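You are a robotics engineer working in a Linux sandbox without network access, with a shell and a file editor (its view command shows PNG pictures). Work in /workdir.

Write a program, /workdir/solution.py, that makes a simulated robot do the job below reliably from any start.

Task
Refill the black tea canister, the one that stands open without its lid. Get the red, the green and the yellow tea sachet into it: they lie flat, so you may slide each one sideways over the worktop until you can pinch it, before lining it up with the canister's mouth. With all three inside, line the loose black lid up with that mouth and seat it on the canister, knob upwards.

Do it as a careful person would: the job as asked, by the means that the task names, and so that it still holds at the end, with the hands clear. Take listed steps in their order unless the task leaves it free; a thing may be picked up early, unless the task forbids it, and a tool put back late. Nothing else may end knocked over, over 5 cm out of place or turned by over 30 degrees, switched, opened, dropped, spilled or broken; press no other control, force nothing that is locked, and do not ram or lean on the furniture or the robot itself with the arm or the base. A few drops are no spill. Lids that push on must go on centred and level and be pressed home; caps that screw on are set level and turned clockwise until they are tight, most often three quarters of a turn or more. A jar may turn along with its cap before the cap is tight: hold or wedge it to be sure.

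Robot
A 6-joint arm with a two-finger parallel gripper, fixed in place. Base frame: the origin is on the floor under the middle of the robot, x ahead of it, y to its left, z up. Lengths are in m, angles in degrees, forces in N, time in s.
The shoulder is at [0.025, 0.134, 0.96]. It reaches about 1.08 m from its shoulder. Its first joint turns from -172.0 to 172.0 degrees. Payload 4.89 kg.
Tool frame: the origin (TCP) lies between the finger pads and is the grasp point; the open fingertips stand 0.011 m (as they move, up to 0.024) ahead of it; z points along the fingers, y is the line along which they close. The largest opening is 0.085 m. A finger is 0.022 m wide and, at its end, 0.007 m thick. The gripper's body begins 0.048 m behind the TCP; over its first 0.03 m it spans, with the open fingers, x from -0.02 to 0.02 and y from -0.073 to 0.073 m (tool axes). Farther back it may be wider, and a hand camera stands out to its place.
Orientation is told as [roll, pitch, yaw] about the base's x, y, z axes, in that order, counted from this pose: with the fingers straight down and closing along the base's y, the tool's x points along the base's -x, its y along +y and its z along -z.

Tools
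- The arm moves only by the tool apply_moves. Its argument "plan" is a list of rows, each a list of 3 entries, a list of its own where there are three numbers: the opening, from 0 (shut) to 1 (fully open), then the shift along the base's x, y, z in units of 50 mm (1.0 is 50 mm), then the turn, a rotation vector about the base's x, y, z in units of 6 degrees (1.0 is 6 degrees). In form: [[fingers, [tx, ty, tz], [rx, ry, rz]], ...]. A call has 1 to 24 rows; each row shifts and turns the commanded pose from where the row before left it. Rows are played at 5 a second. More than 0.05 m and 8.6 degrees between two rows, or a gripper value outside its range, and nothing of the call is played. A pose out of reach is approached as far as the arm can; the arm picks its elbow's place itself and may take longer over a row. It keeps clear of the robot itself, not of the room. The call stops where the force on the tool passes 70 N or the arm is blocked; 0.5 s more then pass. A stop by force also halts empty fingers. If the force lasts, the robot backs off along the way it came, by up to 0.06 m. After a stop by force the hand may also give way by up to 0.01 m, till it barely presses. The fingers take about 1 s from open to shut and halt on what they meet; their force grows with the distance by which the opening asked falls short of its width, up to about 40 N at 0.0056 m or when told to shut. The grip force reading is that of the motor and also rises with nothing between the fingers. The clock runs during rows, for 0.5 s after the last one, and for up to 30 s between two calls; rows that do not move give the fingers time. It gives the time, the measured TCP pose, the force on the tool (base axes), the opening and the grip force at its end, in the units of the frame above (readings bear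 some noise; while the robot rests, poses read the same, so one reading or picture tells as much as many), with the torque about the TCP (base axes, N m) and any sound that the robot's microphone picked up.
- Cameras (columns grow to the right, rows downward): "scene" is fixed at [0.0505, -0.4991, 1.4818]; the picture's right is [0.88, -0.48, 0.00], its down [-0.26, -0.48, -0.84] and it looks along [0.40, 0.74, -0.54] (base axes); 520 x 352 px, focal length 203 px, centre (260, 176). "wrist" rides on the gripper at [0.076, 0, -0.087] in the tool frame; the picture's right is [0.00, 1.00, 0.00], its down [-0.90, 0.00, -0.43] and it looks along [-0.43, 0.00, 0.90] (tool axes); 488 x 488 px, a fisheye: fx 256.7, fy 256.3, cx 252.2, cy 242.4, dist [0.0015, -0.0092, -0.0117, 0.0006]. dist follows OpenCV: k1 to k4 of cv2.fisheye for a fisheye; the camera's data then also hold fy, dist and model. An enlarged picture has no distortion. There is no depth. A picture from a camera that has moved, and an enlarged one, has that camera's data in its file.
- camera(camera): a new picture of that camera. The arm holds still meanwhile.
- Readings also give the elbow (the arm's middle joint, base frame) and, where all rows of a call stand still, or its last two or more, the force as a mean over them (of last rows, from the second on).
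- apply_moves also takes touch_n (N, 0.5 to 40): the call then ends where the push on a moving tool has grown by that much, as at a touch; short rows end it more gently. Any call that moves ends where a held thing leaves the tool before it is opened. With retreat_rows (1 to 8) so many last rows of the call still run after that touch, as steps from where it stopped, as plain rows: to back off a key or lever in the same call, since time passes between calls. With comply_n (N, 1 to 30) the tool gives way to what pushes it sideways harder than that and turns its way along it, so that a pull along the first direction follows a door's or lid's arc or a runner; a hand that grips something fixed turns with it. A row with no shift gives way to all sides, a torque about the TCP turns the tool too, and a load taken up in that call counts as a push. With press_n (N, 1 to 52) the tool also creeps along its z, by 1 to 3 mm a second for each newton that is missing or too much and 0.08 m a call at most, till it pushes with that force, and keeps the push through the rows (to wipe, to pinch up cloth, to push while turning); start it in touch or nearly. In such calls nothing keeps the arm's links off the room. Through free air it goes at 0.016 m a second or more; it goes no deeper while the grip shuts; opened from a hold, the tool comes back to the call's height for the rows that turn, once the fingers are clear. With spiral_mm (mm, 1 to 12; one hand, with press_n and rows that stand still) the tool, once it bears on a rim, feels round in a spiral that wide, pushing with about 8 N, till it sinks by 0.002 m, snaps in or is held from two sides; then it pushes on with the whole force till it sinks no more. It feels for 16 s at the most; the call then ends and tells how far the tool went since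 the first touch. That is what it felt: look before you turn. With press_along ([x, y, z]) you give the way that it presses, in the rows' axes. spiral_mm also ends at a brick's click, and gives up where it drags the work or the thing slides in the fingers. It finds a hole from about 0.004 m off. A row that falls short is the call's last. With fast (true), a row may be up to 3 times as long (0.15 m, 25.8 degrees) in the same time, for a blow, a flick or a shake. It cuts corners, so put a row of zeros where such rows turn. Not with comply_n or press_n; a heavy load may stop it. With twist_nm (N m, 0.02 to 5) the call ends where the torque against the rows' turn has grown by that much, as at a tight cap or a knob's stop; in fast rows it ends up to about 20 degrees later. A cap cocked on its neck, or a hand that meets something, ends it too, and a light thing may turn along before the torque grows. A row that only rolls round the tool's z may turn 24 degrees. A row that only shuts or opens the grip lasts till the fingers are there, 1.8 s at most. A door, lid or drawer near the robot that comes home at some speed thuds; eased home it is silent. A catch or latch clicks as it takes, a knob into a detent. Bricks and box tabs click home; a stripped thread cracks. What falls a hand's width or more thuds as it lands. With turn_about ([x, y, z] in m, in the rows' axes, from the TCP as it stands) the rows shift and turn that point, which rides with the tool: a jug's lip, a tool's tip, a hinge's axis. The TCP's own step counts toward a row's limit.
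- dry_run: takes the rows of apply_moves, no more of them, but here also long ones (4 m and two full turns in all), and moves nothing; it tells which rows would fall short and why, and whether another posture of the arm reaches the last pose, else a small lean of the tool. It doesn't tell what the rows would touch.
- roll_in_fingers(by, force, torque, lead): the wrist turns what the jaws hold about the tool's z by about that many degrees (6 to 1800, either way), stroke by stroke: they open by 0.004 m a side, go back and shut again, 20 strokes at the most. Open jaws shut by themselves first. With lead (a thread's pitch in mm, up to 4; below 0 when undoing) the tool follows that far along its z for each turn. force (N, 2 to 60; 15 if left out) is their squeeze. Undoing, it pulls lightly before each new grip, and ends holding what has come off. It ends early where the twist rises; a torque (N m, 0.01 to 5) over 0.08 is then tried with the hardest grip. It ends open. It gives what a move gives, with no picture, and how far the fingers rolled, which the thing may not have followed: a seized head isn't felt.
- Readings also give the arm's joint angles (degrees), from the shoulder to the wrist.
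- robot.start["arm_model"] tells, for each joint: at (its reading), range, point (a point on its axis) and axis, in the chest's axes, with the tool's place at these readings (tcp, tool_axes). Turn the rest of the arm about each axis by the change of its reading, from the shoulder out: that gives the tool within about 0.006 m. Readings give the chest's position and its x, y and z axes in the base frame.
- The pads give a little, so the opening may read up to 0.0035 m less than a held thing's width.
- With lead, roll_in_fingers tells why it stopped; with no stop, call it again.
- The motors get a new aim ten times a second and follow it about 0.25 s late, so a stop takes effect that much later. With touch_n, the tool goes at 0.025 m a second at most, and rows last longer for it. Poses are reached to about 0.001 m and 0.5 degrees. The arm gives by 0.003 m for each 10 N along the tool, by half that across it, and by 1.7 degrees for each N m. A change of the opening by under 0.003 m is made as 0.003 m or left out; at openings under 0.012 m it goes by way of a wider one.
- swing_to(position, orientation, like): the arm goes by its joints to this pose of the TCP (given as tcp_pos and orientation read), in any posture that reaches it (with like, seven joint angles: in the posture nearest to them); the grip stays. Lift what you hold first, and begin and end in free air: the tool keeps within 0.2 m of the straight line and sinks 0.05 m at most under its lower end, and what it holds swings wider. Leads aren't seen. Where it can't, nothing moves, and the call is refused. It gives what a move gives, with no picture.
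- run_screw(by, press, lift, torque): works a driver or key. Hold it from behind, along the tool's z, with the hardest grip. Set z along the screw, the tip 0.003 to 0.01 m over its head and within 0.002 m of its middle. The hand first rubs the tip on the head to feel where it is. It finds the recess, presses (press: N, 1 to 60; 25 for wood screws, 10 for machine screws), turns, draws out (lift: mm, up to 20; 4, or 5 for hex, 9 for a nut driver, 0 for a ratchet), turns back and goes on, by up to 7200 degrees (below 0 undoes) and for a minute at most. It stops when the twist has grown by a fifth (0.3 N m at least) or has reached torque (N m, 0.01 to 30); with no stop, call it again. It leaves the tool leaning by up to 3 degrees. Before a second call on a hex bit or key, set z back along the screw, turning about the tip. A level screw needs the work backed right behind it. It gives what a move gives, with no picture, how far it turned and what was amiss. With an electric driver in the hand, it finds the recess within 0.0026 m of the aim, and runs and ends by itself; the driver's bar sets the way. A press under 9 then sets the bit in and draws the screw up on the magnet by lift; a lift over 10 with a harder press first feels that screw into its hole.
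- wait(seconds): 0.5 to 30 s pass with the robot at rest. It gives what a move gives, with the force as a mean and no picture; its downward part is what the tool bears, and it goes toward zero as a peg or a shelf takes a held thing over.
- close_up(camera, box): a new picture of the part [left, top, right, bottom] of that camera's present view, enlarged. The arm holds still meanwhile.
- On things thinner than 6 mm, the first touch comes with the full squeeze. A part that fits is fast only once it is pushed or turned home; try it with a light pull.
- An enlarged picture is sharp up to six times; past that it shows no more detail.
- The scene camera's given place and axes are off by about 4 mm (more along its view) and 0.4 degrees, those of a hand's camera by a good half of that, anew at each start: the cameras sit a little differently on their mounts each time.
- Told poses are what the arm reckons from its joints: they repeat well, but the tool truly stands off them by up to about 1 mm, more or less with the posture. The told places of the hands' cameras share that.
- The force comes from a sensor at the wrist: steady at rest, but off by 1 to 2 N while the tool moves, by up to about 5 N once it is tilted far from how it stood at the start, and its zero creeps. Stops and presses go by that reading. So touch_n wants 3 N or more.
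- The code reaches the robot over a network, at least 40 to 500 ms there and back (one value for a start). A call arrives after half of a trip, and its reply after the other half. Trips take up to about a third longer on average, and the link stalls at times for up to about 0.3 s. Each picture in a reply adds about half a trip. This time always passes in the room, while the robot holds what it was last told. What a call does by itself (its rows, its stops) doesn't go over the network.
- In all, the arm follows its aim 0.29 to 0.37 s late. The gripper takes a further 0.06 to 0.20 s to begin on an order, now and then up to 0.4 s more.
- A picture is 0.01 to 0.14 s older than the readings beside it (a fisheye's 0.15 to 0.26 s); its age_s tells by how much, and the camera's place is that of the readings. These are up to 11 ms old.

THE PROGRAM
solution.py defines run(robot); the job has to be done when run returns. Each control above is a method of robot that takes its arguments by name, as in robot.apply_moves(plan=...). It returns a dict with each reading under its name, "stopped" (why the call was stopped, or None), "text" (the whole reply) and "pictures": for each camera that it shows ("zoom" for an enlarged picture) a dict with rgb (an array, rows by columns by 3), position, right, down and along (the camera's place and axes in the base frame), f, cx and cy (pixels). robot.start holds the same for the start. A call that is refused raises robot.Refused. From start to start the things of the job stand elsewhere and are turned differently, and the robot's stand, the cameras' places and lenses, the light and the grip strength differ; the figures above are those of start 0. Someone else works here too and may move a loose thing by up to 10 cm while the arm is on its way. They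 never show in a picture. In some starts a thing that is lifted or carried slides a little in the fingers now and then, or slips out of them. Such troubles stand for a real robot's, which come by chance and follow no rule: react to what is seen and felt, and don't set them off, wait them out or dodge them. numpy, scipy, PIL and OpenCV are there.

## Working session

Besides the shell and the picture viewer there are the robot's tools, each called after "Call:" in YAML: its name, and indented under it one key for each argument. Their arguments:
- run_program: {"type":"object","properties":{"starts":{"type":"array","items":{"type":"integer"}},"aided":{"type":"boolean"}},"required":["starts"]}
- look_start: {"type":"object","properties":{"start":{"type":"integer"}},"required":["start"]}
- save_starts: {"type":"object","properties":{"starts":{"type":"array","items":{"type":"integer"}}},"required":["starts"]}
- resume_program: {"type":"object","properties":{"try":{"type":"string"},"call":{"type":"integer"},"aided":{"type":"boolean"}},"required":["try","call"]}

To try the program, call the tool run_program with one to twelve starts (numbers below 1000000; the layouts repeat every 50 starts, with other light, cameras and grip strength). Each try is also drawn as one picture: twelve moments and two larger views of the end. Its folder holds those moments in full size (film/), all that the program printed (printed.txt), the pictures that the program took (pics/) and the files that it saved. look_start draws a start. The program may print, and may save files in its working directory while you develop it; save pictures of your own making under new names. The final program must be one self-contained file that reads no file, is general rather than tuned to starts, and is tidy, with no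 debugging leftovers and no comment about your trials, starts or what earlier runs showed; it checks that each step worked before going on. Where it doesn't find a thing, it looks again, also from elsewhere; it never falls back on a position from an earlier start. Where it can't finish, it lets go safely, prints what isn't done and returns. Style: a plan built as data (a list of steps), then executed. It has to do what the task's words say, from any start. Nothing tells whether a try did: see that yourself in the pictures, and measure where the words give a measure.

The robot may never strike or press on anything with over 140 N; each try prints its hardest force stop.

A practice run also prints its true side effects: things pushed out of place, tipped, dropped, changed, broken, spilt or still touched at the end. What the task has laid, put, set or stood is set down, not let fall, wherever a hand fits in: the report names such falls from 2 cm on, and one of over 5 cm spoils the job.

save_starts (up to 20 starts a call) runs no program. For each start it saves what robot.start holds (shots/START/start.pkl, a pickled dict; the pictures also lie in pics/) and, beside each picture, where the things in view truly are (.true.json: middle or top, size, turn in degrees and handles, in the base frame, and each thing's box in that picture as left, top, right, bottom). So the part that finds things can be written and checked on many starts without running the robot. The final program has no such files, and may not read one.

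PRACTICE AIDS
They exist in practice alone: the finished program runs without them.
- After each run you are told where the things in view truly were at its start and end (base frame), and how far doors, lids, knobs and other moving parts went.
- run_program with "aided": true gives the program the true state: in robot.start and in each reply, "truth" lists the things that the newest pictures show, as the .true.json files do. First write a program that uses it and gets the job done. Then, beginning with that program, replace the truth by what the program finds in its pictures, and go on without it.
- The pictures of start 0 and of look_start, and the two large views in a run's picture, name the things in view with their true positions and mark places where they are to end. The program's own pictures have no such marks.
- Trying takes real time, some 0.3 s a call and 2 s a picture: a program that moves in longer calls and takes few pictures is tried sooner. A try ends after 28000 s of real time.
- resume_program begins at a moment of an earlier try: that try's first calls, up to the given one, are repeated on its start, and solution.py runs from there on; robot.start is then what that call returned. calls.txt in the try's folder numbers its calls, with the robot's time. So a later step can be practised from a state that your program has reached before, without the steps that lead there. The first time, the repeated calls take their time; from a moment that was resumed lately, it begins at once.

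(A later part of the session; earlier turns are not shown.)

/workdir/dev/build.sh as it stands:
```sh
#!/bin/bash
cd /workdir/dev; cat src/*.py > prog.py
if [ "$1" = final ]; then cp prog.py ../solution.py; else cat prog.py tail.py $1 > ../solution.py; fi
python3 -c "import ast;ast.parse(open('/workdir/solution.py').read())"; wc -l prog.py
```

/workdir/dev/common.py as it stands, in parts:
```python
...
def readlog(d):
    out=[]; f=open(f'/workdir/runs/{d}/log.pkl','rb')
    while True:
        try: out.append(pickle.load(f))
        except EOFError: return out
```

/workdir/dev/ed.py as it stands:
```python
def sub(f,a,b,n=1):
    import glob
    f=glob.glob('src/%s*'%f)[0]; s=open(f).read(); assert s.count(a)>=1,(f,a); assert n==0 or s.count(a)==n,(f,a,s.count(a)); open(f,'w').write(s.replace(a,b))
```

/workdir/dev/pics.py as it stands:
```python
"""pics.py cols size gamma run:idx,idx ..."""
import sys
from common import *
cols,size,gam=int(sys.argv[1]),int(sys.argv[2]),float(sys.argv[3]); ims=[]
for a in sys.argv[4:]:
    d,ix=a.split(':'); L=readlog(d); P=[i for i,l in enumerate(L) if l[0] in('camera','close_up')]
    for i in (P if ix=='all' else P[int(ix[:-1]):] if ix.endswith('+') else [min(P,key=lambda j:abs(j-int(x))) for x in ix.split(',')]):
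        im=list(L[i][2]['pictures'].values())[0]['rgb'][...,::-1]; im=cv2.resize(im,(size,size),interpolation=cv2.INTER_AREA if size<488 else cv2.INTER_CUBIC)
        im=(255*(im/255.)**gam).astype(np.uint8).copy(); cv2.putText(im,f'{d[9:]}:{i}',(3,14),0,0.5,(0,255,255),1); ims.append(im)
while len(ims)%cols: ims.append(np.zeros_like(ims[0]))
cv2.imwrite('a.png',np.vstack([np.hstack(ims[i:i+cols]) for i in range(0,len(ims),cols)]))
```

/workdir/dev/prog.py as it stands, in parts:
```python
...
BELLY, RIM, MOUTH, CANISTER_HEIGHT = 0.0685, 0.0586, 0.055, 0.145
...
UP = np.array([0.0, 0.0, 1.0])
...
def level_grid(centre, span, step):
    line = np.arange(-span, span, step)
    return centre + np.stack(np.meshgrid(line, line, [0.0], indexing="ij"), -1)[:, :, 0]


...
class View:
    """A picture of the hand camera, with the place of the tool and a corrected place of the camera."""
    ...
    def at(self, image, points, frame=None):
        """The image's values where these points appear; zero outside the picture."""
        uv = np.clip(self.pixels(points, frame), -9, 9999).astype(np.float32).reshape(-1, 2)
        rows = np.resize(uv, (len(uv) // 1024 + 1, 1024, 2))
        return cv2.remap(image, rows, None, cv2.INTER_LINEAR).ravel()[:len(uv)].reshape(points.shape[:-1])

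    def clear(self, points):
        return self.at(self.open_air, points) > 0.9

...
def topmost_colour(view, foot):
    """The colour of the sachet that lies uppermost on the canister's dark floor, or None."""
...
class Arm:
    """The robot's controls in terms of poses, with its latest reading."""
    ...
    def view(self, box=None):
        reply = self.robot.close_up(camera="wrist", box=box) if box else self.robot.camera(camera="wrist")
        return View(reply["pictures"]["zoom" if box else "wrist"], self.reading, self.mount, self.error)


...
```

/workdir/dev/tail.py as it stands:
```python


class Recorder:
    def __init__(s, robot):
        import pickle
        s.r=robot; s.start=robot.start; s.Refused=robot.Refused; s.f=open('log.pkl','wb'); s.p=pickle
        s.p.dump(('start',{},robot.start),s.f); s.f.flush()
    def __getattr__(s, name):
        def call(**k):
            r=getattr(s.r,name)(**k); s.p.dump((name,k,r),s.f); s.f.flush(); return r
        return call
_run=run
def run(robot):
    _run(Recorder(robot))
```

Call:
run_program:
  starts: [5,3,17,20]
  aided: true

```text
start 5: the program ran to its end; ended at 457 s after 177 calls; force stops 0; side effects: none; picture: runs/034_start5/film.png
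truly, at the start (base frame, m): black tea sachet middle [0.517, 0.392, 0.912], turned 165.0 degrees; tea canister middle [0.683, 0.52, 0.982], turned 44.0 degrees; green tea sachet middle [0.682, 0.29, 0.912], turned 128.0 degrees; camomile sachet middle [0.734, 0.366, 0.912], turned 140.0 degrees; tea canister lid middle [0.881, 0.233, 0.934], turned 46.0 degrees
truly, at the end (base frame, m): tea canister middle [0.682, 0.52, 0.982], turned 44.0 degrees; tea canister lid middle [0.682, 0.519, 1.071], turned 45.0 degrees; sugar canister lid middle [0.955, 0.46, 1.071], turned -45.0 degrees; sugar canister middle [0.955, 0.46, 0.982], turned -45.0 degrees; coffee canister lid middle [1.068, 0.361, 1.071], turned -45.0 degrees; kettle switch middle [0.902, 0.077, 0.948], turned to 0.0 degrees (shut 0.0, open 14.0); kettle lid middle [1.008, 0.045, 1.125], turned to -0.0 degrees (shut 0.0, open 82.0)
truly, parts that move: dishwasher program dial turns from 0 (shut) to 240 (open) degrees: -0 at the start, -0 to -0 on the way, -0 at the end; kettle switch turns from 0 (shut) to 14 (open) degrees: 0 at the start, 0 to 0 on the way, 0 at the end; kettle lid turns from 0 (shut) to 82 (open) degrees: -0 at the start, -0 to -0 on the way, -0 at the end
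Done: the worktop is surveyed.
rim at -150
Setback: the red sachet has slipped from the fingers.
  brush red [-0.042 -0.027  0.148]
  brush red [-0.042 -0.028  0.148]
  brush red [-0.042 -0.029  0.148]
Done: the red sachet is in the canister.
rim at -160
Setback: the green sachet has slipped from the fingers.
  brush green [-0.041 -0.023  0.148]
  brush green [-0.045 -0.022  0.148]
  brush green [-0.045 -0.022  0.148]
Done: the green sachet is in the canister.
rim at -154
Setback: the yellow sachet has slipped from the fingers.
Done: the yellow sachet is in the canister.
Done: the lid is seated.
Done: the hand is clear.

start 3: the program ran to its end; ended at 399 s after 174 calls; force stops 0; side effects: none; picture: runs/034_start3/film.png
truly, at the start (base frame, m): black tea sachet middle [0.594, 0.326, 0.912], turned -143.0 degrees; tea canister middle [0.652, 0.451, 0.982], turned -45.0 degrees; green tea sachet middle [0.53, 0.506, 0.912], turned 130.0 degrees; camomile sachet middle [0.773, 0.379, 0.912], turned -96.0 degrees; tea canister lid middle [0.834, 0.21, 0.934], turned -47.0 degrees
truly, at the end (base frame, m): tea canister middle [0.652, 0.449, 0.982], turned -44.0 degrees; tea canister lid middle [0.654, 0.449, 1.071], turned -17.0 degrees; sugar canister lid middle [0.954, 0.531, 1.071], turned -45.0 degrees; sugar canister middle [0.954, 0.531, 0.982], turned -45.0 degrees; coffee canister lid middle [1.068, 0.432, 1.071], turned -45.0 degrees; kettle switch middle [0.902, 0.148, 0.948], turned to 0.0 degrees (shut 0.0, open 14.0); kettle lid middle [1.008, 0.116, 1.125], turned to -0.0 degrees (shut 0.0, open 82.0)
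truly, parts that move: dishwasher program dial turns from 0 (shut) to 240 (open) degrees: -0 at the start, -0 to -0 on the way, -0 at the end; kettle switch turns from 0 (shut) to 14 (open) degrees: 0 at the start, 0 to 0 on the way, 0 at the end; kettle lid turns from 0 (shut) to 82 (open) degrees: -0 at the start, -0 to -0 on the way, -0 at the end; right sink cupboard door turns from 0 (shut) to 95 (open) degrees: 0 at the start, 0 to 0 on the way, 0 at the end; dishwasher power button slides from 0 (shut) to 2 (open) mm: -0 at the start, -0 to -0 on the way, -0 at the end
Done: the worktop is surveyed.
rim at -156
Setback: the red sachet has slipped from the fingers.
  brush red [-0.044 -0.02   0.148]
  brush red [-0.045 -0.019  0.148]
  brush red [-0.045 -0.019  0.148]
Done: the red sachet is in the canister.
rim at -158
Setback: the green sachet has slipped from the fingers.
Done: the green sachet is in the canister.
rim at -142
Setback: the yellow sachet has slipped from the fingers.
Done: the yellow sachet is in the canister.
Done: the lid is seated.
Done: the hand is clear.

start 17: the program ran to its end; ended at 571 s after 220 calls; force stops 0; side effects: none; picture: runs/034_start17/film.png
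truly, at the start (base frame, m): black tea sachet middle [0.534, 0.494, 0.912], turned -48.0 degrees; tea canister middle [0.707, 0.618, 0.982], turned -162.0 degrees; green tea sachet middle [0.702, 0.305, 0.912], turned 48.0 degrees; camomile sachet middle [0.824, 0.482, 0.912], turned 137.0 degrees; tea canister lid middle [0.66, 0.421, 0.934], turned 51.0 degrees
truly, at the end (base frame, m): tea canister middle [0.706, 0.617, 0.982], turned -162.0 degrees; tea canister lid middle [0.706, 0.616, 1.071], turned 51.0 degrees; sugar canister lid middle [0.99, 0.566, 1.071], turned -45.0 degrees; sugar canister middle [0.99, 0.566, 0.982], turned -45.0 degrees; kettle switch middle [0.938, 0.184, 0.948], turned to 0.0 degrees (shut 0.0, open 14.0); coffee canister lid middle [1.103, 0.467, 1.071], turned -45.0 degrees; kettle lid middle [1.043, 0.152, 1.125], turned to -0.0 degrees (shut 0.0, open 82.0)
truly, parts that move: dishwasher program dial turns from 0 (shut) to 240 (open) degrees: -0 at the start, -0 to -0 on the way, -0 at the end; kettle switch turns from 0 (shut) to 14 (open) degrees: 0 at the start, 0 to 0 on the way, 0 at the end; kettle lid turns from 0 (shut) to 82 (open) degrees: -0 at the start, -0 to -0 on the way, -0 at the end; right sink cupboard door turns from 0 (shut) to 95 (open) degrees: 0 at the start, 0 to 0 on the way, 0 at the end; dishwasher power button slides from 0 (shut) to 2 (open) mm: -0 at the start, -0 to -0 on the way, -0 at the end
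Done: the worktop is surveyed.
Setback: a move ended early: stopped in row 5: the held thing left the tool; the commanded pose is now the measured one.
Done: the red sachet is in the canister.
Setback: a move ended early: stopped in row 9: the held thing left the tool; the commanded pose is now the measured one.
Setback: the green sachet is seen neither on the worktop nor in the canister.
Done: the green sachet is in the canister.
rim at -99
Setback: the yellow sachet has slipped from the fingers.
Setback: a move ended early: stopped in row 6: the held thing left the tool; the commanded pose is now the measured one.
Done: the yellow sachet is in the canister.
Done: the lid is seated.
Done: the hand is clear.

start 20: the program ran to its end; ended at 367 s after 127 calls; force stops 0; side effects: none; picture: runs/034_start20/film.png
truly, at the start (base frame, m): black tea sachet middle [0.727, 0.301, 0.912], turned 114.0 degrees; tea canister middle [0.75, 0.524, 0.982], turned -45.0 degrees; green tea sachet middle [0.662, 0.402, 0.912], turned -76.0 degrees; camomile sachet middle [0.854, 0.429, 0.912], turned -11.0 degrees; tea canister lid middle [0.856, 0.216, 0.934], turned -44.0 degrees
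truly, at the end (base frame, m): tea canister middle [0.75, 0.521, 0.982], turned -46.0 degrees; tea canister lid middle [0.749, 0.52, 1.071], turned -44.0 degrees; sugar canister lid middle [0.99, 0.495, 1.071], turned -45.0 degrees; sugar canister middle [0.99, 0.495, 0.982], turned -45.0 degrees; coffee canister lid middle [1.103, 0.396, 1.071], turned -45.0 degrees; kettle switch middle [0.938, 0.113, 0.948], turned to 0.0 degrees (shut 0.0, open 14.0); kettle lid middle [1.043, 0.081, 1.125], turned to -0.0 degrees (shut 0.0, open 82.0)
truly, parts that move: dishwasher program dial turns from 0 (shut) to 240 (open) degrees: -0 at the start, -0 to -0 on the way, -0 at the end; kettle switch turns from 0 (shut) to 14 (open) degrees: 0 at the start, 0 to 0 on the way, 0 at the end; kettle lid turns from 0 (shut) to 82 (open) degrees: -0 at the start, -0 to -0 on the way, -0 at the end
Done: the worktop is surveyed.
Done: the red sachet is in the canister.
Done: the green sachet is in the canister.
rim at -101
Setback: the yellow sachet has slipped from the fingers.
  brush yellow [-0.009 -0.047  0.148]
  brush yellow [-0.013 -0.049  0.148]
  brush yellow [-0.013 -0.049  0.148]
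Done: the yellow sachet is in the canister.
Done: the lid is seated.
Done: the hand is clear.
```

```bash
cd /workdir/dev; python3 - <<'E'
from common import *
L=readlog('034_start17')
for i,(n,k,r) in enumerate(L):
    if 'tcp_pos' in r: rd=r
    if r.get('stopped') and 'left' in r['stopped']: print(i,'SLIP',r['tcp_pos'])
    if n=='camera' and 55<i<175:
        print(i,rd['clock'],rd['tcp_pos'],rd['opening'],[(t['name'][:5],t['centre'],t['tilt']) for t in r['truth'] if 'sachet' in t['name']])
E
```

```text
23 SLIP [0.6358, 0.5288, 1.1197]
60 166.2 [0.6544, 0.5358, 1.1196] 0.072 [('black', [0.657, 0.54, 1.104], 20), ('green', [0.702, 0.305, 0.912], 0), ('camom', [0.824, 0.482, 0.912], 0)]
62 169.8 [0.7049, 0.614, 1.0995] 0.072 [('black', [0.708, 0.618, 1.084], 20), ('green', [0.702, 0.305, 0.912], 0), ('camom', [0.824, 0.482, 0.912], 0)]
67 178.5 [0.6859, 0.5821, 1.1173] 0.0792 [('black', [0.707, 0.616, 0.916], 0), ('green', [0.702, 0.305, 0.912], 0), ('camom', [0.824, 0.482, 0.912], 0)]
69 183.1 [0.7033, 0.3061, 1.1201] 0.0792 [('black', [0.707, 0.616, 0.916], 0), ('green', [0.702, 0.305, 0.912], 0), ('camom', [0.824, 0.482, 0.912], 0)]
72 193.6 [0.7028, 0.3051, 0.9544] 0.0752 [('black', [0.707, 0.616, 0.916], 0), ('green', [0.702, 0.305, 0.912], 0), ('camom', [0.824, 0.482, 0.912], 0)]
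79 209.6 [0.6589, 0.5357, 1.1193] 0.0619 [('black', [0.707, 0.616, 0.916], 0), ('green', [0.662, 0.54, 1.103], 20), ('camom', [0.824, 0.482, 0.912], 0)]
80 SLIP [0.7042, 0.6134, 1.1011]
87 232.6 [0.7943, 0.2308, 1.2358] 0.0853 [('black', [0.707, 0.616, 0.916], 0), ('green', [0.695, 0.624, 0.921], 0), ('camom', [0.824, 0.482, 0.912], 0)]
89 236.0 [0.7054, 0.4164, 1.2277] 0.0853 [('black', [0.707, 0.616, 0.916], 0), ('green', [0.695, 0.624, 0.921], 0), ('camom', [0.824, 0.482, 0.912], 0)]
91 239.2 [0.5458, 0.5666, 1.2364] 0.0853 [('black', [0.707, 0.616, 0.916], 0), ('green', [0.695, 0.624, 0.921], 0), ('camom', [0.824, 0.482, 0.912], 0)]
94 253.8 [0.7977, 0.4599, 1.1362] 0.0853 [('black', [0.707, 0.616, 0.916], 0), ('green', [0.695, 0.624, 0.921], 0), ('camom', [0.824, 0.482, 0.912], 0)]
96 257.6 [0.671, 0.6759, 1.1566] 0.0853 [('black', [0.707, 0.616, 0.916], 0), ('green', [0.695, 0.624, 0.921], 0), ('camom', [0.824, 0.482, 0.912], 0)]
98 262.5 [0.8244, 0.2778, 1.1547] 0.0853 [('black', [0.707, 0.616, 0.916], 0), ('green', [0.695, 0.624, 0.921], 0), ('camom', [0.824, 0.482, 0.912], 0)]
100 266.9 [0.711, 0.6334, 1.1103] 0.0853 [('black', [0.707, 0.616, 0.916], 0), ('green', [0.695, 0.624, 0.921], 0), ('camom', [0.824, 0.482, 0.912], 0)]
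105 282.2 [0.7944, 0.2302, 1.2361] 0.0853 [('black', [0.707, 0.616, 0.916], 0), ('green', [0.695, 0.624, 0.921], 0), ('camom', [0.824, 0.482, 0.912], 0)]
107 285.5 [0.7057, 0.4171, 1.2279] 0.0853 [('black', [0.707, 0.616, 0.916], 0), ('green', [0.695, 0.624, 0.921], 0), ('camom', [0.824, 0.482, 0.912], 0)]
109 288.8 [0.5453, 0.566, 1.2364] 0.0853 [('black', [0.707, 0.616, 0.916], 0), ('green', [0.695, 0.624, 0.921], 0), ('camom', [0.824, 0.482, 0.912], 0)]
112 303.1 [0.7977, 0.4598, 1.1355] 0.0853 [('black', [0.707, 0.616, 0.916], 0), ('green', [0.695, 0.624, 0.921], 0), ('camom', [0.824, 0.482, 0.912], 0)]
114 307.1 [0.6707, 0.6766, 1.1566] 0.0853 [('black', [0.707, 0.616, 0.916], 0), ('green', [0.695, 0.624, 0.921], 0), ('camom', [0.824, 0.482, 0.912], 0)]
116 311.9 [0.8246, 0.2784, 1.1546] 0.0853 [('black', [0.707, 0.616, 0.916], 0), ('green', [0.695, 0.624, 0.921], 0), ('camom', [0.824, 0.482, 0.912], 0)]
118 316.3 [0.7029, 0.6142, 1.1092] 0.0853 [('black', [0.707, 0.616, 0.916], 0), ('green', [0.695, 0.624, 0.921], 0), ('camom', [0.824, 0.482, 0.912], 0)]
120 320.6 [0.7776, 0.4327, 1.1206] 0.0853 [('black', [0.707, 0.616, 0.916], 0), ('green', [0.695, 0.624, 0.921], 0), ('camom', [0.824, 0.482, 0.912], 0)]
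123 332.1 [0.825, 0.4842, 0.9576] 0.0752 [('black', [0.707, 0.616, 0.916], 0), ('green', [0.695, 0.624, 0.921], 0), ('camom', [0.824, 0.482, 0.912], 0)]
139 371.4 [0.7939, 0.2315, 1.2351] 0.0853 [('black', [0.707, 0.616, 0.916], 0), ('green', [0.695, 0.624, 0.921], 0), ('camom', [0.689, 0.49, 0.924], 163)]
141 374.7 [0.7058, 0.4152, 1.2279] 0.0853 [('black', [0.707, 0.616, 0.916], 0), ('green', [0.695, 0.624, 0.921], 0), ('camom', [0.689, 0.49, 0.924], 163)]
143 377.9 [0.5457, 0.5673, 1.236] 0.0853 [('black', [0.707, 0.616, 0.916], 0), ('green', [0.695, 0.624, 0.921], 0), ('camom', [0.689, 0.49, 0.924], 163)]
145 387.5 [0.6998, 0.4972, 1.1199] 0.0853 [('black', [0.707, 0.616, 0.916], 0), ('green', [0.695, 0.624, 0.921], 0), ('camom', [0.689, 0.49, 0.924], 163)]
148 399.1 [0.6952, 0.4978, 0.9566] 0.0752 [('black', [0.707, 0.616, 0.916], 0), ('green', [0.695, 0.624, 0.921], 0), ('camom', [0.689, 0.49, 0.924], 163)]
154 SLIP [0.6946, 0.4975, 0.9596]
160 424.8 [0.7943, 0.2307, 1.2361] 0.0853 [('black', [0.707, 0.616, 0.916], 0), ('green', [0.695, 0.624, 0.921], 0), ('camom', [0.69, 0.49, 0.924], 162)]
162 428.1 [0.7053, 0.4163, 1.2281] 0.0853 [('black', [0.707, 0.616, 0.916], 0), ('green', [0.695, 0.624, 0.921], 0), ('camom', [0.69, 0.49, 0.924], 162)]
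164 431.4 [0.546, 0.5663, 1.2354] 0.0853 [('black', [0.707, 0.616, 0.916], 0), ('green', [0.695, 0.624, 0.921], 0), ('camom', [0.69, 0.49, 0.924], 162)]
167 446.7 [0.6959, 0.4887, 1.12] 0.0853 [('black', [0.707, 0.616, 0.916], 0), ('green', [0.695, 0.624, 0.921], 0), ('camom', [0.69, 0.49, 0.924], 162)]
169 456.4 [0.6893, 0.4908, 0.9551] 0.0853 [('black', [0.707, 0.616, 0.916], 0), ('green', [0.695, 0.624, 0.921], 0), ('camom', [0.69, 0.49, 0.924], 162)]
```

```bash
cd /workdir/dev; rm -f a.png; python3 pics.py 3 488 0.45 034_start17:67,100,118; cat > t39.py <<'E'
from common import readlog
exec(open('prog.py').read())
np.set_printoptions(precision=4,suppress=True,linewidth=200)
L=readlog('034_start17')
class R: start=L[0][2]
arm=Arm(R)
for i in (67,100,118):
    v=View(L[i][2]['pictures']['wrist'],L[i-1][2],arm.mount,np.zeros(6)); foot=np.array([0.707,0.618,0.91])
    points = level_grid(foot + 0.015 * UP, 0.08, 0.0015).reshape(-1, 3)
    radius = np.linalg.norm((points - foot)[:, :2], axis=1)
    rgb = np.stack([v.at(channel, points) for channel in cv2.split(v.rgb)], -1)
    glow = rgb[radius < 0.035].mean(0) - rgb[(radius > MOUTH) & (radius < 0.08)].mean(0)
    print(i,glow,cv2.cvtColor((glow - glow.min())[None, None], cv2.COLOR_RGB2HSV),topmost_colour(v,foot),L[i-1][2]['orientation'])
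E
python3 t39.py
```

```text
67 [0.0406 0.0238 0.0235] [[[1.0761 1.     0.017 ]]] red [0.0, 20.0, -120.2]
100 [-0.1251 -0.1269 -0.1417] [[[53.2712  1.      0.0166]]] yellow [-0.1, 50.3, -114.8]
118 [0.0206 0.0261 0.0168] [[[95.2981  1.      0.0093]]] green [0.3, 40.3, -84.7]
```

View /workdir/dev/a.png

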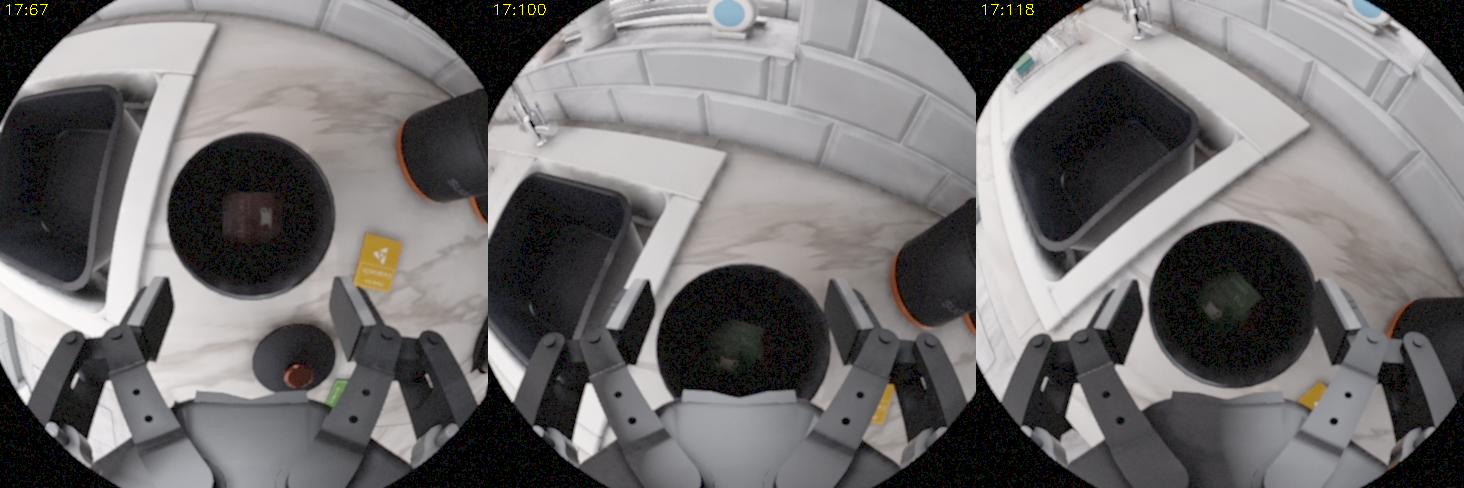

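```bash
cd /workdir/dev; python3 - <<'E'
from ed import sub
sub('30','''    points = level_grid(foot + 0.015 * UP, 0.08, 0.0015).reshape(-1, 3)
    radius''','''    points = level_grid(foot + 0.015 * UP, 0.08, 0.0015)
    points = points[view.clear(points)]
    radius''')
E
./build.sh; python3 t39.py; cat peeks.py | head -40; cat > t40.py <<'E'
from common import readlog
import os
exec(open('prog.py').read())
NM={'black tea sachet':'red','green tea sachet':'green','camomile sachet':'yellow'}
res={}
for d in sorted(os.listdir('../runs')):
    if d[:3] not in ('023','024','025','026','027','034'): continue
    L=readlog(d)
    class R: start=L[0][2]
    if 'wrist' not in (R.start.get('pictures') or {}): continue
    arm=Arm(R)
    for i,(n,k,r) in enumerate(L):
        if 'tcp_pos' in r: rd=r
        if n!='camera': continue
        T={t['name']:t for t in r.get('truth') or []}
        if 'tea canister' not in T: continue
        foot=np.array([*T['tea canister']['centre'][:2],0.91]); eye=np.array(r['pictures']['wrist']['position'])
        if np.linalg.norm(eye-foot-0.315*UP)>0.008 or rd['grip_force']>5: continue
        ins=sorted((t['centre'][2],NM[k]) for k,t in T.items() if k in NM and np.linalg.norm(np.array(t['centre'][:2])-foot[:2])<0.05 and t['centre'][2]<1)
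        got=topmost_colour(View(r['pictures']['wrist'],rd,arm.mount,np.zeros(6)),foot); want=ins[-1][1] if ins else None
        res.setdefault((want,got),[]).append((d,i,rd['orientation'][1]))
for k,v in res.items(): print(k,len(v),v[:4] if k[0]!=k[1] else '')
E
python3 t40.py
```

```text
1316 prog.py
67 [0.0406 0.0238 0.0235] [[[1.0761 1.     0.017 ]]] red [0.0, 20.0, -120.2]
100 [-0.1251 -0.1269 -0.1417] [[[53.2712  1.      0.0166]]] green [-0.1, 50.3, -114.8]
118 [0.0206 0.0261 0.0168] [[[95.2981  1.      0.0093]]] green [0.3, 40.3, -84.7]
"""all pictures taken straight over the canister: what topmost_colour says, and the true top sachet"""
import sys,glob
from common import *
exec(open('prog.py').read())
NM={'black tea sachet':'red','green tea sachet':'green','camomile sachet':'yellow'}
class Fake:
    def __init__(s,st): s.start=st
def peeks(d):
    L=readlog(d); arm=Arm(Fake(L[0][2])); rd=None; known={}
    for i,(n,k,r) in enumerate(L):
        if 'tcp_pos' in r and n!='camera': rd=r
        for t in r.get('truth',[]): known[t['name']]=t
        if n=='camera' and 'tea canister' in known and rd['opening']>0.05 and rd['grip_force']<2:
            c=np.array(known['tea canister']['centre']); p=r['pictures']['wrist']
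            if np.linalg.norm((np.array(p['position'])-c)[:2])<0.012 and p['position'][2]<1.24:
                ins=sorted((t['centre'][2],NM[m]) for m,t in known.items() if m in NM and np.linalg.norm((np.array(t['centre'])-c)[:2])<0.05 and t['centre'][2]<1.0)
                yield i,View(p,rd,arm.mount,np.zeros(6)),np.append(c[:2],TOP),[x[1] for x in ins],p['rgb']
if __name__=='__main__':
    ims=[]
    for i,v,foot,ins,rgb in peeks(sys.argv[1]):
        print(i,ins,topmost_colour(v,foot)); u=v.pixels(foot).astype(int); ims.append(cv2.resize((255*(rgb[u[1]-60:u[1]+60,u[0]-60:u[0]+60,::-1]/255.)**0.45).astype(np.uint8),(240,240)))
    cv2.imwrite('a.png',np.hstack(ims[:3]+ims[-1:]))
('red', 'red') 35 
('green', 'green') 39 
('yellow', 'yellow') 31 
('green', None) 1 [('034_start3', 89, 9.7)]
(None, None) 1 
```

```bash
cd /workdir/dev; ./build.sh
```

```text
1316 prog.py
```

Call:
run_program:
  starts: [100,104,107,109,114,117,118,121,126,129,132,133]
  aided: false

```text
start 100: the program ran to its end; ended at 284 s after 113 calls; force stops 0; side effects: none; picture: runs/035_start100/film.png
truly, at the start (base frame, m): black tea sachet middle [0.613, 0.395, 0.912], turned -8.0 degrees; tea canister middle [0.761, 0.525, 0.982], turned -164.0 degrees; green tea sachet middle [0.648, 0.244, 0.912], turned 62.0 degrees; camomile sachet middle [0.769, 0.303, 0.912], turned -65.0 degrees; tea canister lid middle [0.943, 0.25, 0.934], turned 72.0 degrees
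truly, at the end (base frame, m): tea canister middle [0.759, 0.523, 0.982], turned -164.0 degrees; tea canister lid middle [0.759, 0.522, 1.071], turned 72.0 degrees; sugar canister lid middle [0.99, 0.495, 1.071], turned -45.0 degrees; sugar canister middle [0.99, 0.495, 0.982], turned -45.0 degrees; coffee canister lid middle [1.103, 0.396, 1.071], turned -45.0 degrees; kettle switch middle [0.938, 0.112, 0.948], turned to 0.0 degrees (shut 0.0, open 14.0); kettle lid middle [1.043, 0.081, 1.125], turned to -0.0 degrees (shut 0.0, open 82.0)
truly, parts that move: dishwasher program dial turns from 0 (shut) to 240 (open) degrees: -0 at the start, -0 to -0 on the way, -0 at the end; kettle switch turns from 0 (shut) to 14 (open) degrees: 0 at the start, 0 to 0 on the way, 0 at the end; kettle lid turns from 0 (shut) to 82 (open) degrees: -0 at the start, -0 to -0 on the way, -0 at the end; dishwasher power button slides from 0 (shut) to 2 (open) mm: -0 at the start, -0 to -0 on the way, -0 at the end
Done: the worktop is surveyed.
Done: the red sachet is in the canister.
Done: the green sachet is in the canister.
Done: the yellow sachet is in the canister.
Done: the lid is seated.
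Done: the hand is clear.

start 104: the program ran to its end; ended at 249 s after 106 calls; force stops 0; side effects: none; picture: runs/035_start104/film.png
truly, at the start (base frame, m): black tea sachet middle [0.508, 0.428, 0.912], turned 94.0 degrees; tea canister middle [0.675, 0.539, 0.982], turned -77.0 degrees; green tea sachet middle [0.612, 0.252, 0.912], turned 63.0 degrees; camomile sachet middle [0.736, 0.361, 0.912], turned 159.0 degrees; tea canister lid middle [0.783, 0.165, 0.934], turned 46.0 degrees
truly, at the end (base frame, m): tea canister middle [0.672, 0.536, 0.982], turned -77.0 degrees; tea canister lid middle [0.672, 0.534, 1.071], turned 46.0 degrees; sugar canister lid middle [0.919, 0.495, 1.071], turned -45.0 degrees; sugar canister middle [0.919, 0.495, 0.982], turned -45.0 degrees; coffee canister lid middle [1.032, 0.396, 1.071], turned -45.0 degrees; kettle switch middle [0.867, 0.112, 0.948], turned to 0.0 degrees (shut 0.0, open 14.0); kettle lid middle [0.972, 0.081, 1.125], turned to -0.0 degrees (shut 0.0, open 82.0)
truly, parts that move: dishwasher program dial turns from 0 (shut) to 240 (open) degrees: -0 at the start, -0 to -0 on the way, -0 at the end; kettle lid turns from 0 (shut) to 82 (open) degrees: -0 at the start, -0 to -0 on the way, -0 at the end; kettle switch turns from 0 (shut) to 14 (open) degrees: 0 at the start, 0 to 0 on the way, 0 at the end; right sink cupboard door turns from 0 (shut) to 95 (open) degrees: 0 at the start, 0 to 0 on the way, 0 at the end; dishwasher power button slides from 0 (shut) to 2 (open) mm: -0 at the start, -0 to -0 on the way, -0 at the end
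Done: the worktop is surveyed.
Done: the red sachet is in the canister.
Done: the green sachet is in the canister.
Done: the yellow sachet is in the canister.
Done: the lid is seated.
Done: the hand is clear.

start 107: the program ran to its end; ended at 271 s after 109 calls; force stops 0; side effects: none; picture: runs/035_start107/film.png
truly, at the start (base frame, m): black tea sachet middle [0.467, 0.41, 0.912], turned 46.0 degrees; tea canister middle [0.634, 0.506, 0.982], turned -162.0 degrees; green tea sachet middle [0.681, 0.205, 0.912], turned -23.0 degrees; camomile sachet middle [0.76, 0.397, 0.912], turned -62.0 degrees; tea canister lid middle [0.869, 0.175, 0.934], turned -51.0 degrees
truly, at the end (base frame, m): tea canister middle [0.634, 0.504, 0.982], turned -162.0 degrees; tea canister lid middle [0.634, 0.503, 1.071], turned 8.0 degrees; sugar canister lid middle [0.99, 0.495, 1.071], turned -45.0 degrees; sugar canister middle [0.99, 0.495, 0.982], turned -45.0 degrees; coffee canister lid middle [1.103, 0.396, 1.071], turned -45.0 degrees; kettle switch middle [0.938, 0.113, 0.948], turned to 0.0 degrees (shut 0.0, open 14.0); kettle lid middle [1.043, 0.081, 1.125], turned to -0.0 degrees (shut 0.0, open 82.0)
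truly, parts that move: dishwasher program dial turns from 0 (shut) to 240 (open) degrees: -0 at the start, -0 to -0 on the way, -0 at the end; kettle switch turns from 0 (shut) to 14 (open) degrees: 0 at the start, 0 to 0 on the way, 0 at the end; kettle lid turns from 0 (shut) to 82 (open) degrees: -0 at the start, -0 to -0 on the way, -0 at the end
Done: the worktop is surveyed.
Done: the red sachet is in the canister.
Done: the green sachet is in the canister.
Done: the yellow sachet is in the canister.
Done: the lid is seated.
Done: the hand is clear.

start 109: the program ran to its end; ended at 262 s after 109 calls; force stops 0; side effects: none; picture: runs/035_start109/film.png
truly, at the start (base frame, m): black tea sachet middle [0.505, 0.452, 0.912], turned -5.0 degrees; tea canister middle [0.711, 0.446, 0.982], turned 125.0 degrees; green tea sachet middle [0.614, 0.247, 0.912], turned 20.0 degrees; camomile sachet middle [0.811, 0.332, 0.912], turned 90.0 degrees; tea canister lid middle [0.754, 0.174, 0.934], turned 163.0 degrees
truly, at the end (base frame, m): tea canister middle [0.711, 0.443, 0.982], turned 125.0 degrees; tea canister lid middle [0.709, 0.443, 1.071], turned 164.0 degrees; sugar canister lid middle [0.954, 0.46, 1.071], turned -45.0 degrees; sugar canister middle [0.954, 0.46, 0.982], turned -45.0 degrees; coffee canister lid middle [1.068, 0.361, 1.071], turned -45.0 degrees; kettle switch middle [0.902, 0.077, 0.948], turned to 0.0 degrees (shut 0.0, open 14.0); kettle lid middle [1.008, 0.046, 1.125], turned to -0.0 degrees (shut 0.0, open 82.0)
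truly, parts that move: dishwasher program dial turns from 0 (shut) to 240 (open) degrees: -0 at the start, -0 to -0 on the way, -0 at the end; kettle switch turns from 0 (shut) to 14 (open) degrees: 0 at the start, 0 to 0 on the way, 0 at the end; kettle lid turns from 0 (shut) to 82 (open) degrees: -0 at the start, -0 to -0 on the way, -0 at the end; right sink cupboard door turns from 0 (shut) to 95 (open) degrees: 0 at the start, 0 to 0 on the way, 0 at the end
Done: the worktop is surveyed.
Done: the red sachet is in the canister.
Done: the green sachet is in the canister.
Done: the yellow sachet is in the canister.
Done: the lid is seated.
Done: the hand is clear.

start 114: the program ran to its end; ended at 253 s after 104 calls; force stops 0; side effects: none; picture: runs/035_start114/film.png
truly, at the start (base frame, m): black tea sachet middle [0.57, 0.453, 0.912], turned 40.0 degrees; tea canister middle [0.634, 0.572, 0.982], turned 36.0 degrees; green tea sachet middle [0.695, 0.441, 0.912], turned -28.0 degrees; camomile sachet middle [0.776, 0.342, 0.912], turned -45.0 degrees; tea canister lid middle [0.863, 0.241, 0.934], turned -7.0 degrees
truly, at the end (base frame, m): tea canister middle [0.635, 0.57, 0.982], turned 35.0 degrees; tea canister lid middle [0.634, 0.569, 1.071], turned 26.0 degrees; sugar canister lid middle [0.99, 0.566, 1.071], turned -45.0 degrees; sugar canister middle [0.99, 0.566, 0.982], turned -45.0 degrees; coffee canister lid middle [1.103, 0.467, 1.071], turned -45.0 degrees; kettle switch middle [0.938, 0.184, 0.948], turned to 0.0 degrees (shut 0.0, open 14.0); kettle lid middle [1.043, 0.152, 1.125], turned to -0.0 degrees (shut 0.0, open 82.0)
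truly, parts that move: dishwasher program dial turns from 0 (shut) to 240 (open) degrees: -0 at the start, -0 to -0 on the way, -0 at the end; kettle switch turns from 0 (shut) to 14 (open) degrees: 0 at the start, 0 to 0 on the way, 0 at the end; kettle lid turns from 0 (shut) to 82 (open) degrees: -0 at the start, -0 to -0 on the way, -0 at the end; dishwasher power button slides from 0 (shut) to 2 (open) mm: -0 at the start, -0 to -0 on the way, -0 at the end; right sink cupboard door turns from 0 (shut) to 95 (open) degrees: 0 at the start, 0 to 0 on the way, 0 at the end
Done: the worktop is surveyed.
Done: the red sachet is in the canister.
Done: the green sachet is in the canister.
Done: the yellow sachet is in the canister.
Done: the lid is seated.
Done: the hand is clear.

start 117: the program ran to its end; ended at 258 s after 106 calls; force stops 0; side effects: none; picture: runs/035_start117/film.png
truly, at the start (base frame, m): black tea sachet middle [0.535, 0.494, 0.912], turned -48.0 degrees; tea canister middle [0.707, 0.618, 0.982], turned -163.0 degrees; green tea sachet middle [0.702, 0.305, 0.912], turned 47.0 degrees; camomile sachet middle [0.824, 0.482, 0.912], turned 137.0 degrees; tea canister lid middle [0.66, 0.421, 0.934], turned 51.0 degrees
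truly, at the end (base frame, m): tea canister middle [0.706, 0.615, 0.982], turned -162.0 degrees; tea canister lid middle [0.706, 0.614, 1.071], turned 51.0 degrees; sugar canister lid middle [0.99, 0.566, 1.071], turned -45.0 degrees; sugar canister middle [0.99, 0.566, 0.982], turned -45.0 degrees; kettle switch middle [0.938, 0.183, 0.948], turned to 0.0 degrees (shut 0.0, open 14.0); coffee canister lid middle [1.103, 0.467, 1.071], turned -45.0 degrees; kettle lid middle [1.043, 0.151, 1.125], turned to -0.0 degrees (shut 0.0, open 82.0)
truly, parts that move: dishwasher program dial turns from 0 (shut) to 240 (open) degrees: -0 at the start, -0 to -0 on the way, -0 at the end; kettle switch turns from 0 (shut) to 14 (open) degrees: 0 at the start, 0 to 0 on the way, 0 at the end; kettle lid turns from 0 (shut) to 82 (open) degrees: -0 at the start, -0 to -0 on the way, -0 at the end; right sink cupboard door turns from 0 (shut) to 95 (open) degrees: 0 at the start, 0 to 0 on the way, 0 at the end; dishwasher power button slides from 0 (shut) to 2 (open) mm: -0 at the start, -0 to -0 on the way, -0 at the end
Done: the worktop is surveyed.
Done: the red sachet is in the canister.
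Done: the green sachet is in the canister.
Done: the yellow sachet is in the canister.
Done: the lid is seated.
Done: the hand is clear.

start 118: the program ran to its end; ended at 257 s after 103 calls; force stops 0; side effects: none; picture: runs/035_start118/film.png
truly, at the start (base frame, m): black tea sachet middle [0.578, 0.533, 0.912], turned 46.0 degrees; tea canister middle [0.512, 0.417, 0.982], turned -57.0 degrees; green tea sachet middle [0.622, 0.303, 0.912], turned 98.0 degrees; camomile sachet middle [0.858, 0.396, 0.912], turned 170.0 degrees; tea canister lid middle [0.768, 0.16, 0.934], turned 176.0 degrees
truly, at the end (base frame, m): tea canister middle [0.513, 0.416, 0.982], turned -56.0 degrees; tea canister lid middle [0.513, 0.415, 1.071], turned 177.0 degrees; sugar canister lid middle [0.99, 0.495, 1.071], turned -45.0 degrees; sugar canister middle [0.99, 0.495, 0.982], turned -45.0 degrees; coffee canister lid middle [1.103, 0.396, 1.071], turned -45.0 degrees; kettle switch middle [0.938, 0.113, 0.948], turned to 0.0 degrees (shut 0.0, open 14.0); kettle lid middle [1.043, 0.081, 1.125], turned to -0.0 degrees (shut 0.0, open 82.0)
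truly, parts that move: dishwasher program dial turns from 0 (shut) to 240 (open) degrees: -0 at the start, -0 to -0 on the way, -0 at the end; kettle switch turns from 0 (shut) to 14 (open) degrees: 0 at the start, 0 to 0 on the way, 0 at the end; kettle lid turns from 0 (shut) to 82 (open) degrees: -0 at the start, -0 to -0 on the way, -0 at the end; dishwasher power button slides from 0 (shut) to 2 (open) mm: -0 at the start, -0 to -0 on the way, -0 at the end
Done: the worktop is surveyed.
Done: the red sachet is in the canister.
Done: the green sachet is in the canister.
Done: the yellow sachet is in the canister.
Done: the lid is seated.
Done: the hand is clear.

start 121: the program ran to its end; ended at 284 s after 110 calls; force stops 0; side effects: none; picture: runs/035_start121/film.png
truly, at the start (base frame, m): black tea sachet middle [0.522, 0.375, 0.912], turned -26.0 degrees; tea canister middle [0.751, 0.525, 0.982], turned 58.0 degrees; green tea sachet middle [0.65, 0.407, 0.912], turned -33.0 degrees; camomile sachet middle [0.698, 0.233, 0.912], turned 2.0 degrees; tea canister lid middle [0.852, 0.305, 0.934], turned -40.0 degrees
truly, at the end (base frame, m): tea canister middle [0.75, 0.523, 0.982], turned 59.0 degrees; tea canister lid middle [0.75, 0.522, 1.071], turned -40.0 degrees; sugar canister lid middle [0.99, 0.495, 1.071], turned -45.0 degrees; sugar canister middle [0.99, 0.495, 0.982], turned -45.0 degrees; coffee canister lid middle [1.103, 0.396, 1.071], turned -45.0 degrees; kettle switch middle [0.938, 0.112, 0.948], turned to 0.0 degrees (shut 0.0, open 14.0); kettle lid middle [1.043, 0.081, 1.125], turned to -0.0 degrees (shut 0.0, open 82.0)
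truly, parts that move: dishwasher program dial turns from 0 (shut) to 240 (open) degrees: -0 at the start, -0 to -0 on the way, -0 at the end; kettle switch turns from 0 (shut) to 14 (open) degrees: 0 at the start, 0 to 0 on the way, 0 at the end; kettle lid turns from 0 (shut) to 82 (open) degrees: -0 at the start, -0 to -0 on the way, -0 at the end; dishwasher power button slides from 0 (shut) to 2 (open) mm: -0 at the start, -0 to -0 on the way, -0 at the end; right sink cupboard door turns from 0 (shut) to 95 (open) degrees: 0 at the start, 0 to 0 on the way, 0 at the end
Done: the worktop is surveyed.
Done: the red sachet is in the canister.
Done: the green sachet is in the canister.
Done: the yellow sachet is in the canister.
Done: the lid is seated.
Done: the hand is clear.

start 126: the program ran to its end; ended at 304 s after 126 calls; force stops 0; side effects: none; picture: runs/035_start126/film.png
truly, at the start (base frame, m): black tea sachet middle [0.617, 0.315, 0.912], turned -53.0 degrees; tea canister middle [0.799, 0.502, 0.982], turned -45.0 degrees; green tea sachet middle [0.699, 0.223, 0.912], turned -101.0 degrees; camomile sachet middle [0.81, 0.328, 0.912], turned 32.0 degrees; tea canister lid middle [0.942, 0.282, 0.934], turned 178.0 degrees
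truly, at the end (base frame, m): tea canister middle [0.797, 0.5, 0.982], turned -45.0 degrees; tea canister lid middle [0.797, 0.499, 1.071], turned -164.0 degrees; sugar canister lid middle [1.025, 0.46, 1.071], turned -45.0 degrees; sugar canister middle [1.025, 0.46, 0.982], turned -45.0 degrees; coffee canister lid middle [1.138, 0.361, 1.071], turned -45.0 degrees; kettle switch middle [0.973, 0.077, 0.948], turned to 0.0 degrees (shut 0.0, open 14.0); kettle lid middle [1.078, 0.046, 1.125], turned to -0.0 degrees (shut 0.0, open 82.0)
truly, parts that move: dishwasher program dial turns from 0 (shut) to 240 (open) degrees: -0 at the start, -0 to -0 on the way, -0 at the end; kettle switch turns from 0 (shut) to 14 (open) degrees: 0 at the start, 0 to 0 on the way, 0 at the end; kettle lid turns from 0 (shut) to 82 (open) degrees: -0 at the start, -0 to -0 on the way, -0 at the end; dishwasher power button slides from 0 (shut) to 2 (open) mm: -0 at the start, -0 to -0 on the way, -0 at the end
Done: the worktop is surveyed.
Done: the red sachet is in the canister.
Done: the green sachet is in the canister.
Done: the yellow sachet is in the canister.
Setback: a move ended early: stopped in row 6: the held thing left the tool; the commanded pose is now the measured one.
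Done: the lid is seated.
Done: the hand is clear.

start 129: the program ran to its end; ended at 325 s after 125 calls; force stops 0; side effects: none; picture: runs/035_start129/film.png
truly, at the start (base frame, m): black tea sachet middle [0.831, 0.48, 0.912], turned -69.0 degrees; tea canister middle [0.744, 0.584, 0.982], turned -44.0 degrees; green tea sachet middle [0.739, 0.347, 0.912], turned -82.0 degrees; camomile sachet middle [0.775, 0.229, 0.912], turned -93.0 degrees; tea canister lid middle [0.885, 0.13, 0.934], turned -106.0 degrees
truly, at the end (base frame, m): tea canister middle [0.742, 0.582, 0.982], turned -44.0 degrees; tea canister lid middle [0.742, 0.58, 1.071], turned -106.0 degrees; sugar canister lid middle [1.06, 0.495, 1.071], turned -45.0 degrees; sugar canister middle [1.06, 0.495, 0.982], turned -45.0 degrees; kettle switch middle [1.008, 0.113, 0.948], turned to 0.0 degrees (shut 0.0, open 14.0)
truly, parts that move: dishwasher program dial turns from 0 (shut) to 240 (open) degrees: -0 at the start, -0 to -0 on the way, -0 at the end; kettle switch turns from 0 (shut) to 14 (open) degrees: 0 at the start, 0 to 0 on the way, 0 at the end; kettle lid turns from 0 (shut) to 82 (open) degrees: -0 at the start, -0 to -0 on the way, -0 at the end; dishwasher power button slides from 0 (shut) to 2 (open) mm: -0 at the start, -0 to -0 on the way, -0 at the end
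Done: the worktop is surveyed.
Done: the red sachet is in the canister.
Done: the green sachet is in the canister.
Done: the yellow sachet is in the canister.
Done: the lid is seated.
Done: the hand is clear.

start 132: the program ran to its end; ended at 243 s after 108 calls; force stops 0; side effects: none; picture: runs/035_start132/film.png
truly, at the start (base frame, m): black tea sachet middle [0.487, 0.378, 0.912], turned -129.0 degrees; tea canister middle [0.616, 0.451, 0.982], turned -162.0 degrees; green tea sachet middle [0.667, 0.252, 0.912], turned -61.0 degrees; camomile sachet middle [0.914, 0.366, 0.912], turned -56.0 degrees; tea canister lid middle [0.937, 0.208, 0.934], turned -4.0 degrees
truly, at the end (base frame, m): tea canister middle [0.617, 0.449, 0.982], turned -162.0 degrees; tea canister lid middle [0.618, 0.448, 1.071], turned 56.0 degrees; sugar canister lid middle [1.025, 0.46, 1.071], turned -45.0 degrees; sugar canister middle [1.025, 0.46, 0.982], turned -45.0 degrees; coffee canister lid middle [1.138, 0.361, 1.071], turned -45.0 degrees; kettle switch middle [0.973, 0.077, 0.948], turned to 0.0 degrees (shut 0.0, open 14.0); kettle lid middle [1.078, 0.046, 1.125], turned to -0.0 degrees (shut 0.0, open 82.0)
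truly, parts that move: dishwasher program dial turns from 0 (shut) to 240 (open) degrees: -0 at the start, -0 to -0 on the way, -0 at the end; kettle switch turns from 0 (shut) to 14 (open) degrees: 0 at the start, 0 to 0 on the way, 0 at the end; kettle lid turns from 0 (shut) to 82 (open) degrees: -0 at the start, -0 to -0 on the way, -0 at the end; right sink cupboard door turns from 0 (shut) to 95 (open) degrees: 0 at the start, 0 to 0 on the way, 0 at the end
Done: the worktop is surveyed.
Done: the red sachet is in the canister.
Done: the green sachet is in the canister.
Done: the yellow sachet is in the canister.
Done: the lid is seated.
Done: the hand is clear.

start 133: the program ran to its end; ended at 278 s after 106 calls; force stops 0; side effects: none; picture: runs/035_start133/film.png
truly, at the start (base frame, m): black tea sachet middle [0.587, 0.403, 0.912], turned 17.0 degrees; tea canister middle [0.739, 0.592, 0.982], turned 65.0 degrees; green tea sachet middle [0.647, 0.306, 0.912], turned 136.0 degrees; camomile sachet middle [0.867, 0.439, 0.912], turned -98.0 degrees; tea canister lid middle [0.812, 0.241, 0.934], turned 10.0 degrees
truly, at the end (base frame, m): tea canister middle [0.739, 0.59, 0.982], turned 65.0 degrees; tea canister lid middle [0.739, 0.59, 1.071], turned 10.0 degrees; sugar canister lid middle [1.025, 0.531, 1.071], turned -45.0 degrees; sugar canister middle [1.025, 0.531, 0.982], turned -45.0 degrees; kettle switch middle [0.973, 0.148, 0.948], turned to 0.0 degrees (shut 0.0, open 14.0); coffee canister lid middle [1.138, 0.432, 1.071], turned -45.0 degrees; kettle lid middle [1.078, 0.116, 1.125], turned to -0.0 degrees (shut 0.0, open 82.0)
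truly, parts that move: dishwasher program dial turns from 0 (shut) to 240 (open) degrees: -0 at the start, -0 to -0 on the way, -0 at the end; kettle switch turns from 0 (shut) to 14 (open) degrees: 0 at the start, 0 to 0 on the way, 0 at the end; kettle lid turns from 0 (shut) to 82 (open) degrees: -0 at the start, -0 to -0 on the way, -0 at the end; dishwasher power button slides from 0 (shut) to 2 (open) mm: -0 at the start, -0 to -0 on the way, -0 at the end
Done: the worktop is surveyed.
Done: the red sachet is in the canister.
Done: the green sachet is in the canister.
Done: the yellow sachet is in the canister.
Done: the lid is seated.
Done: the hand is clear.
```

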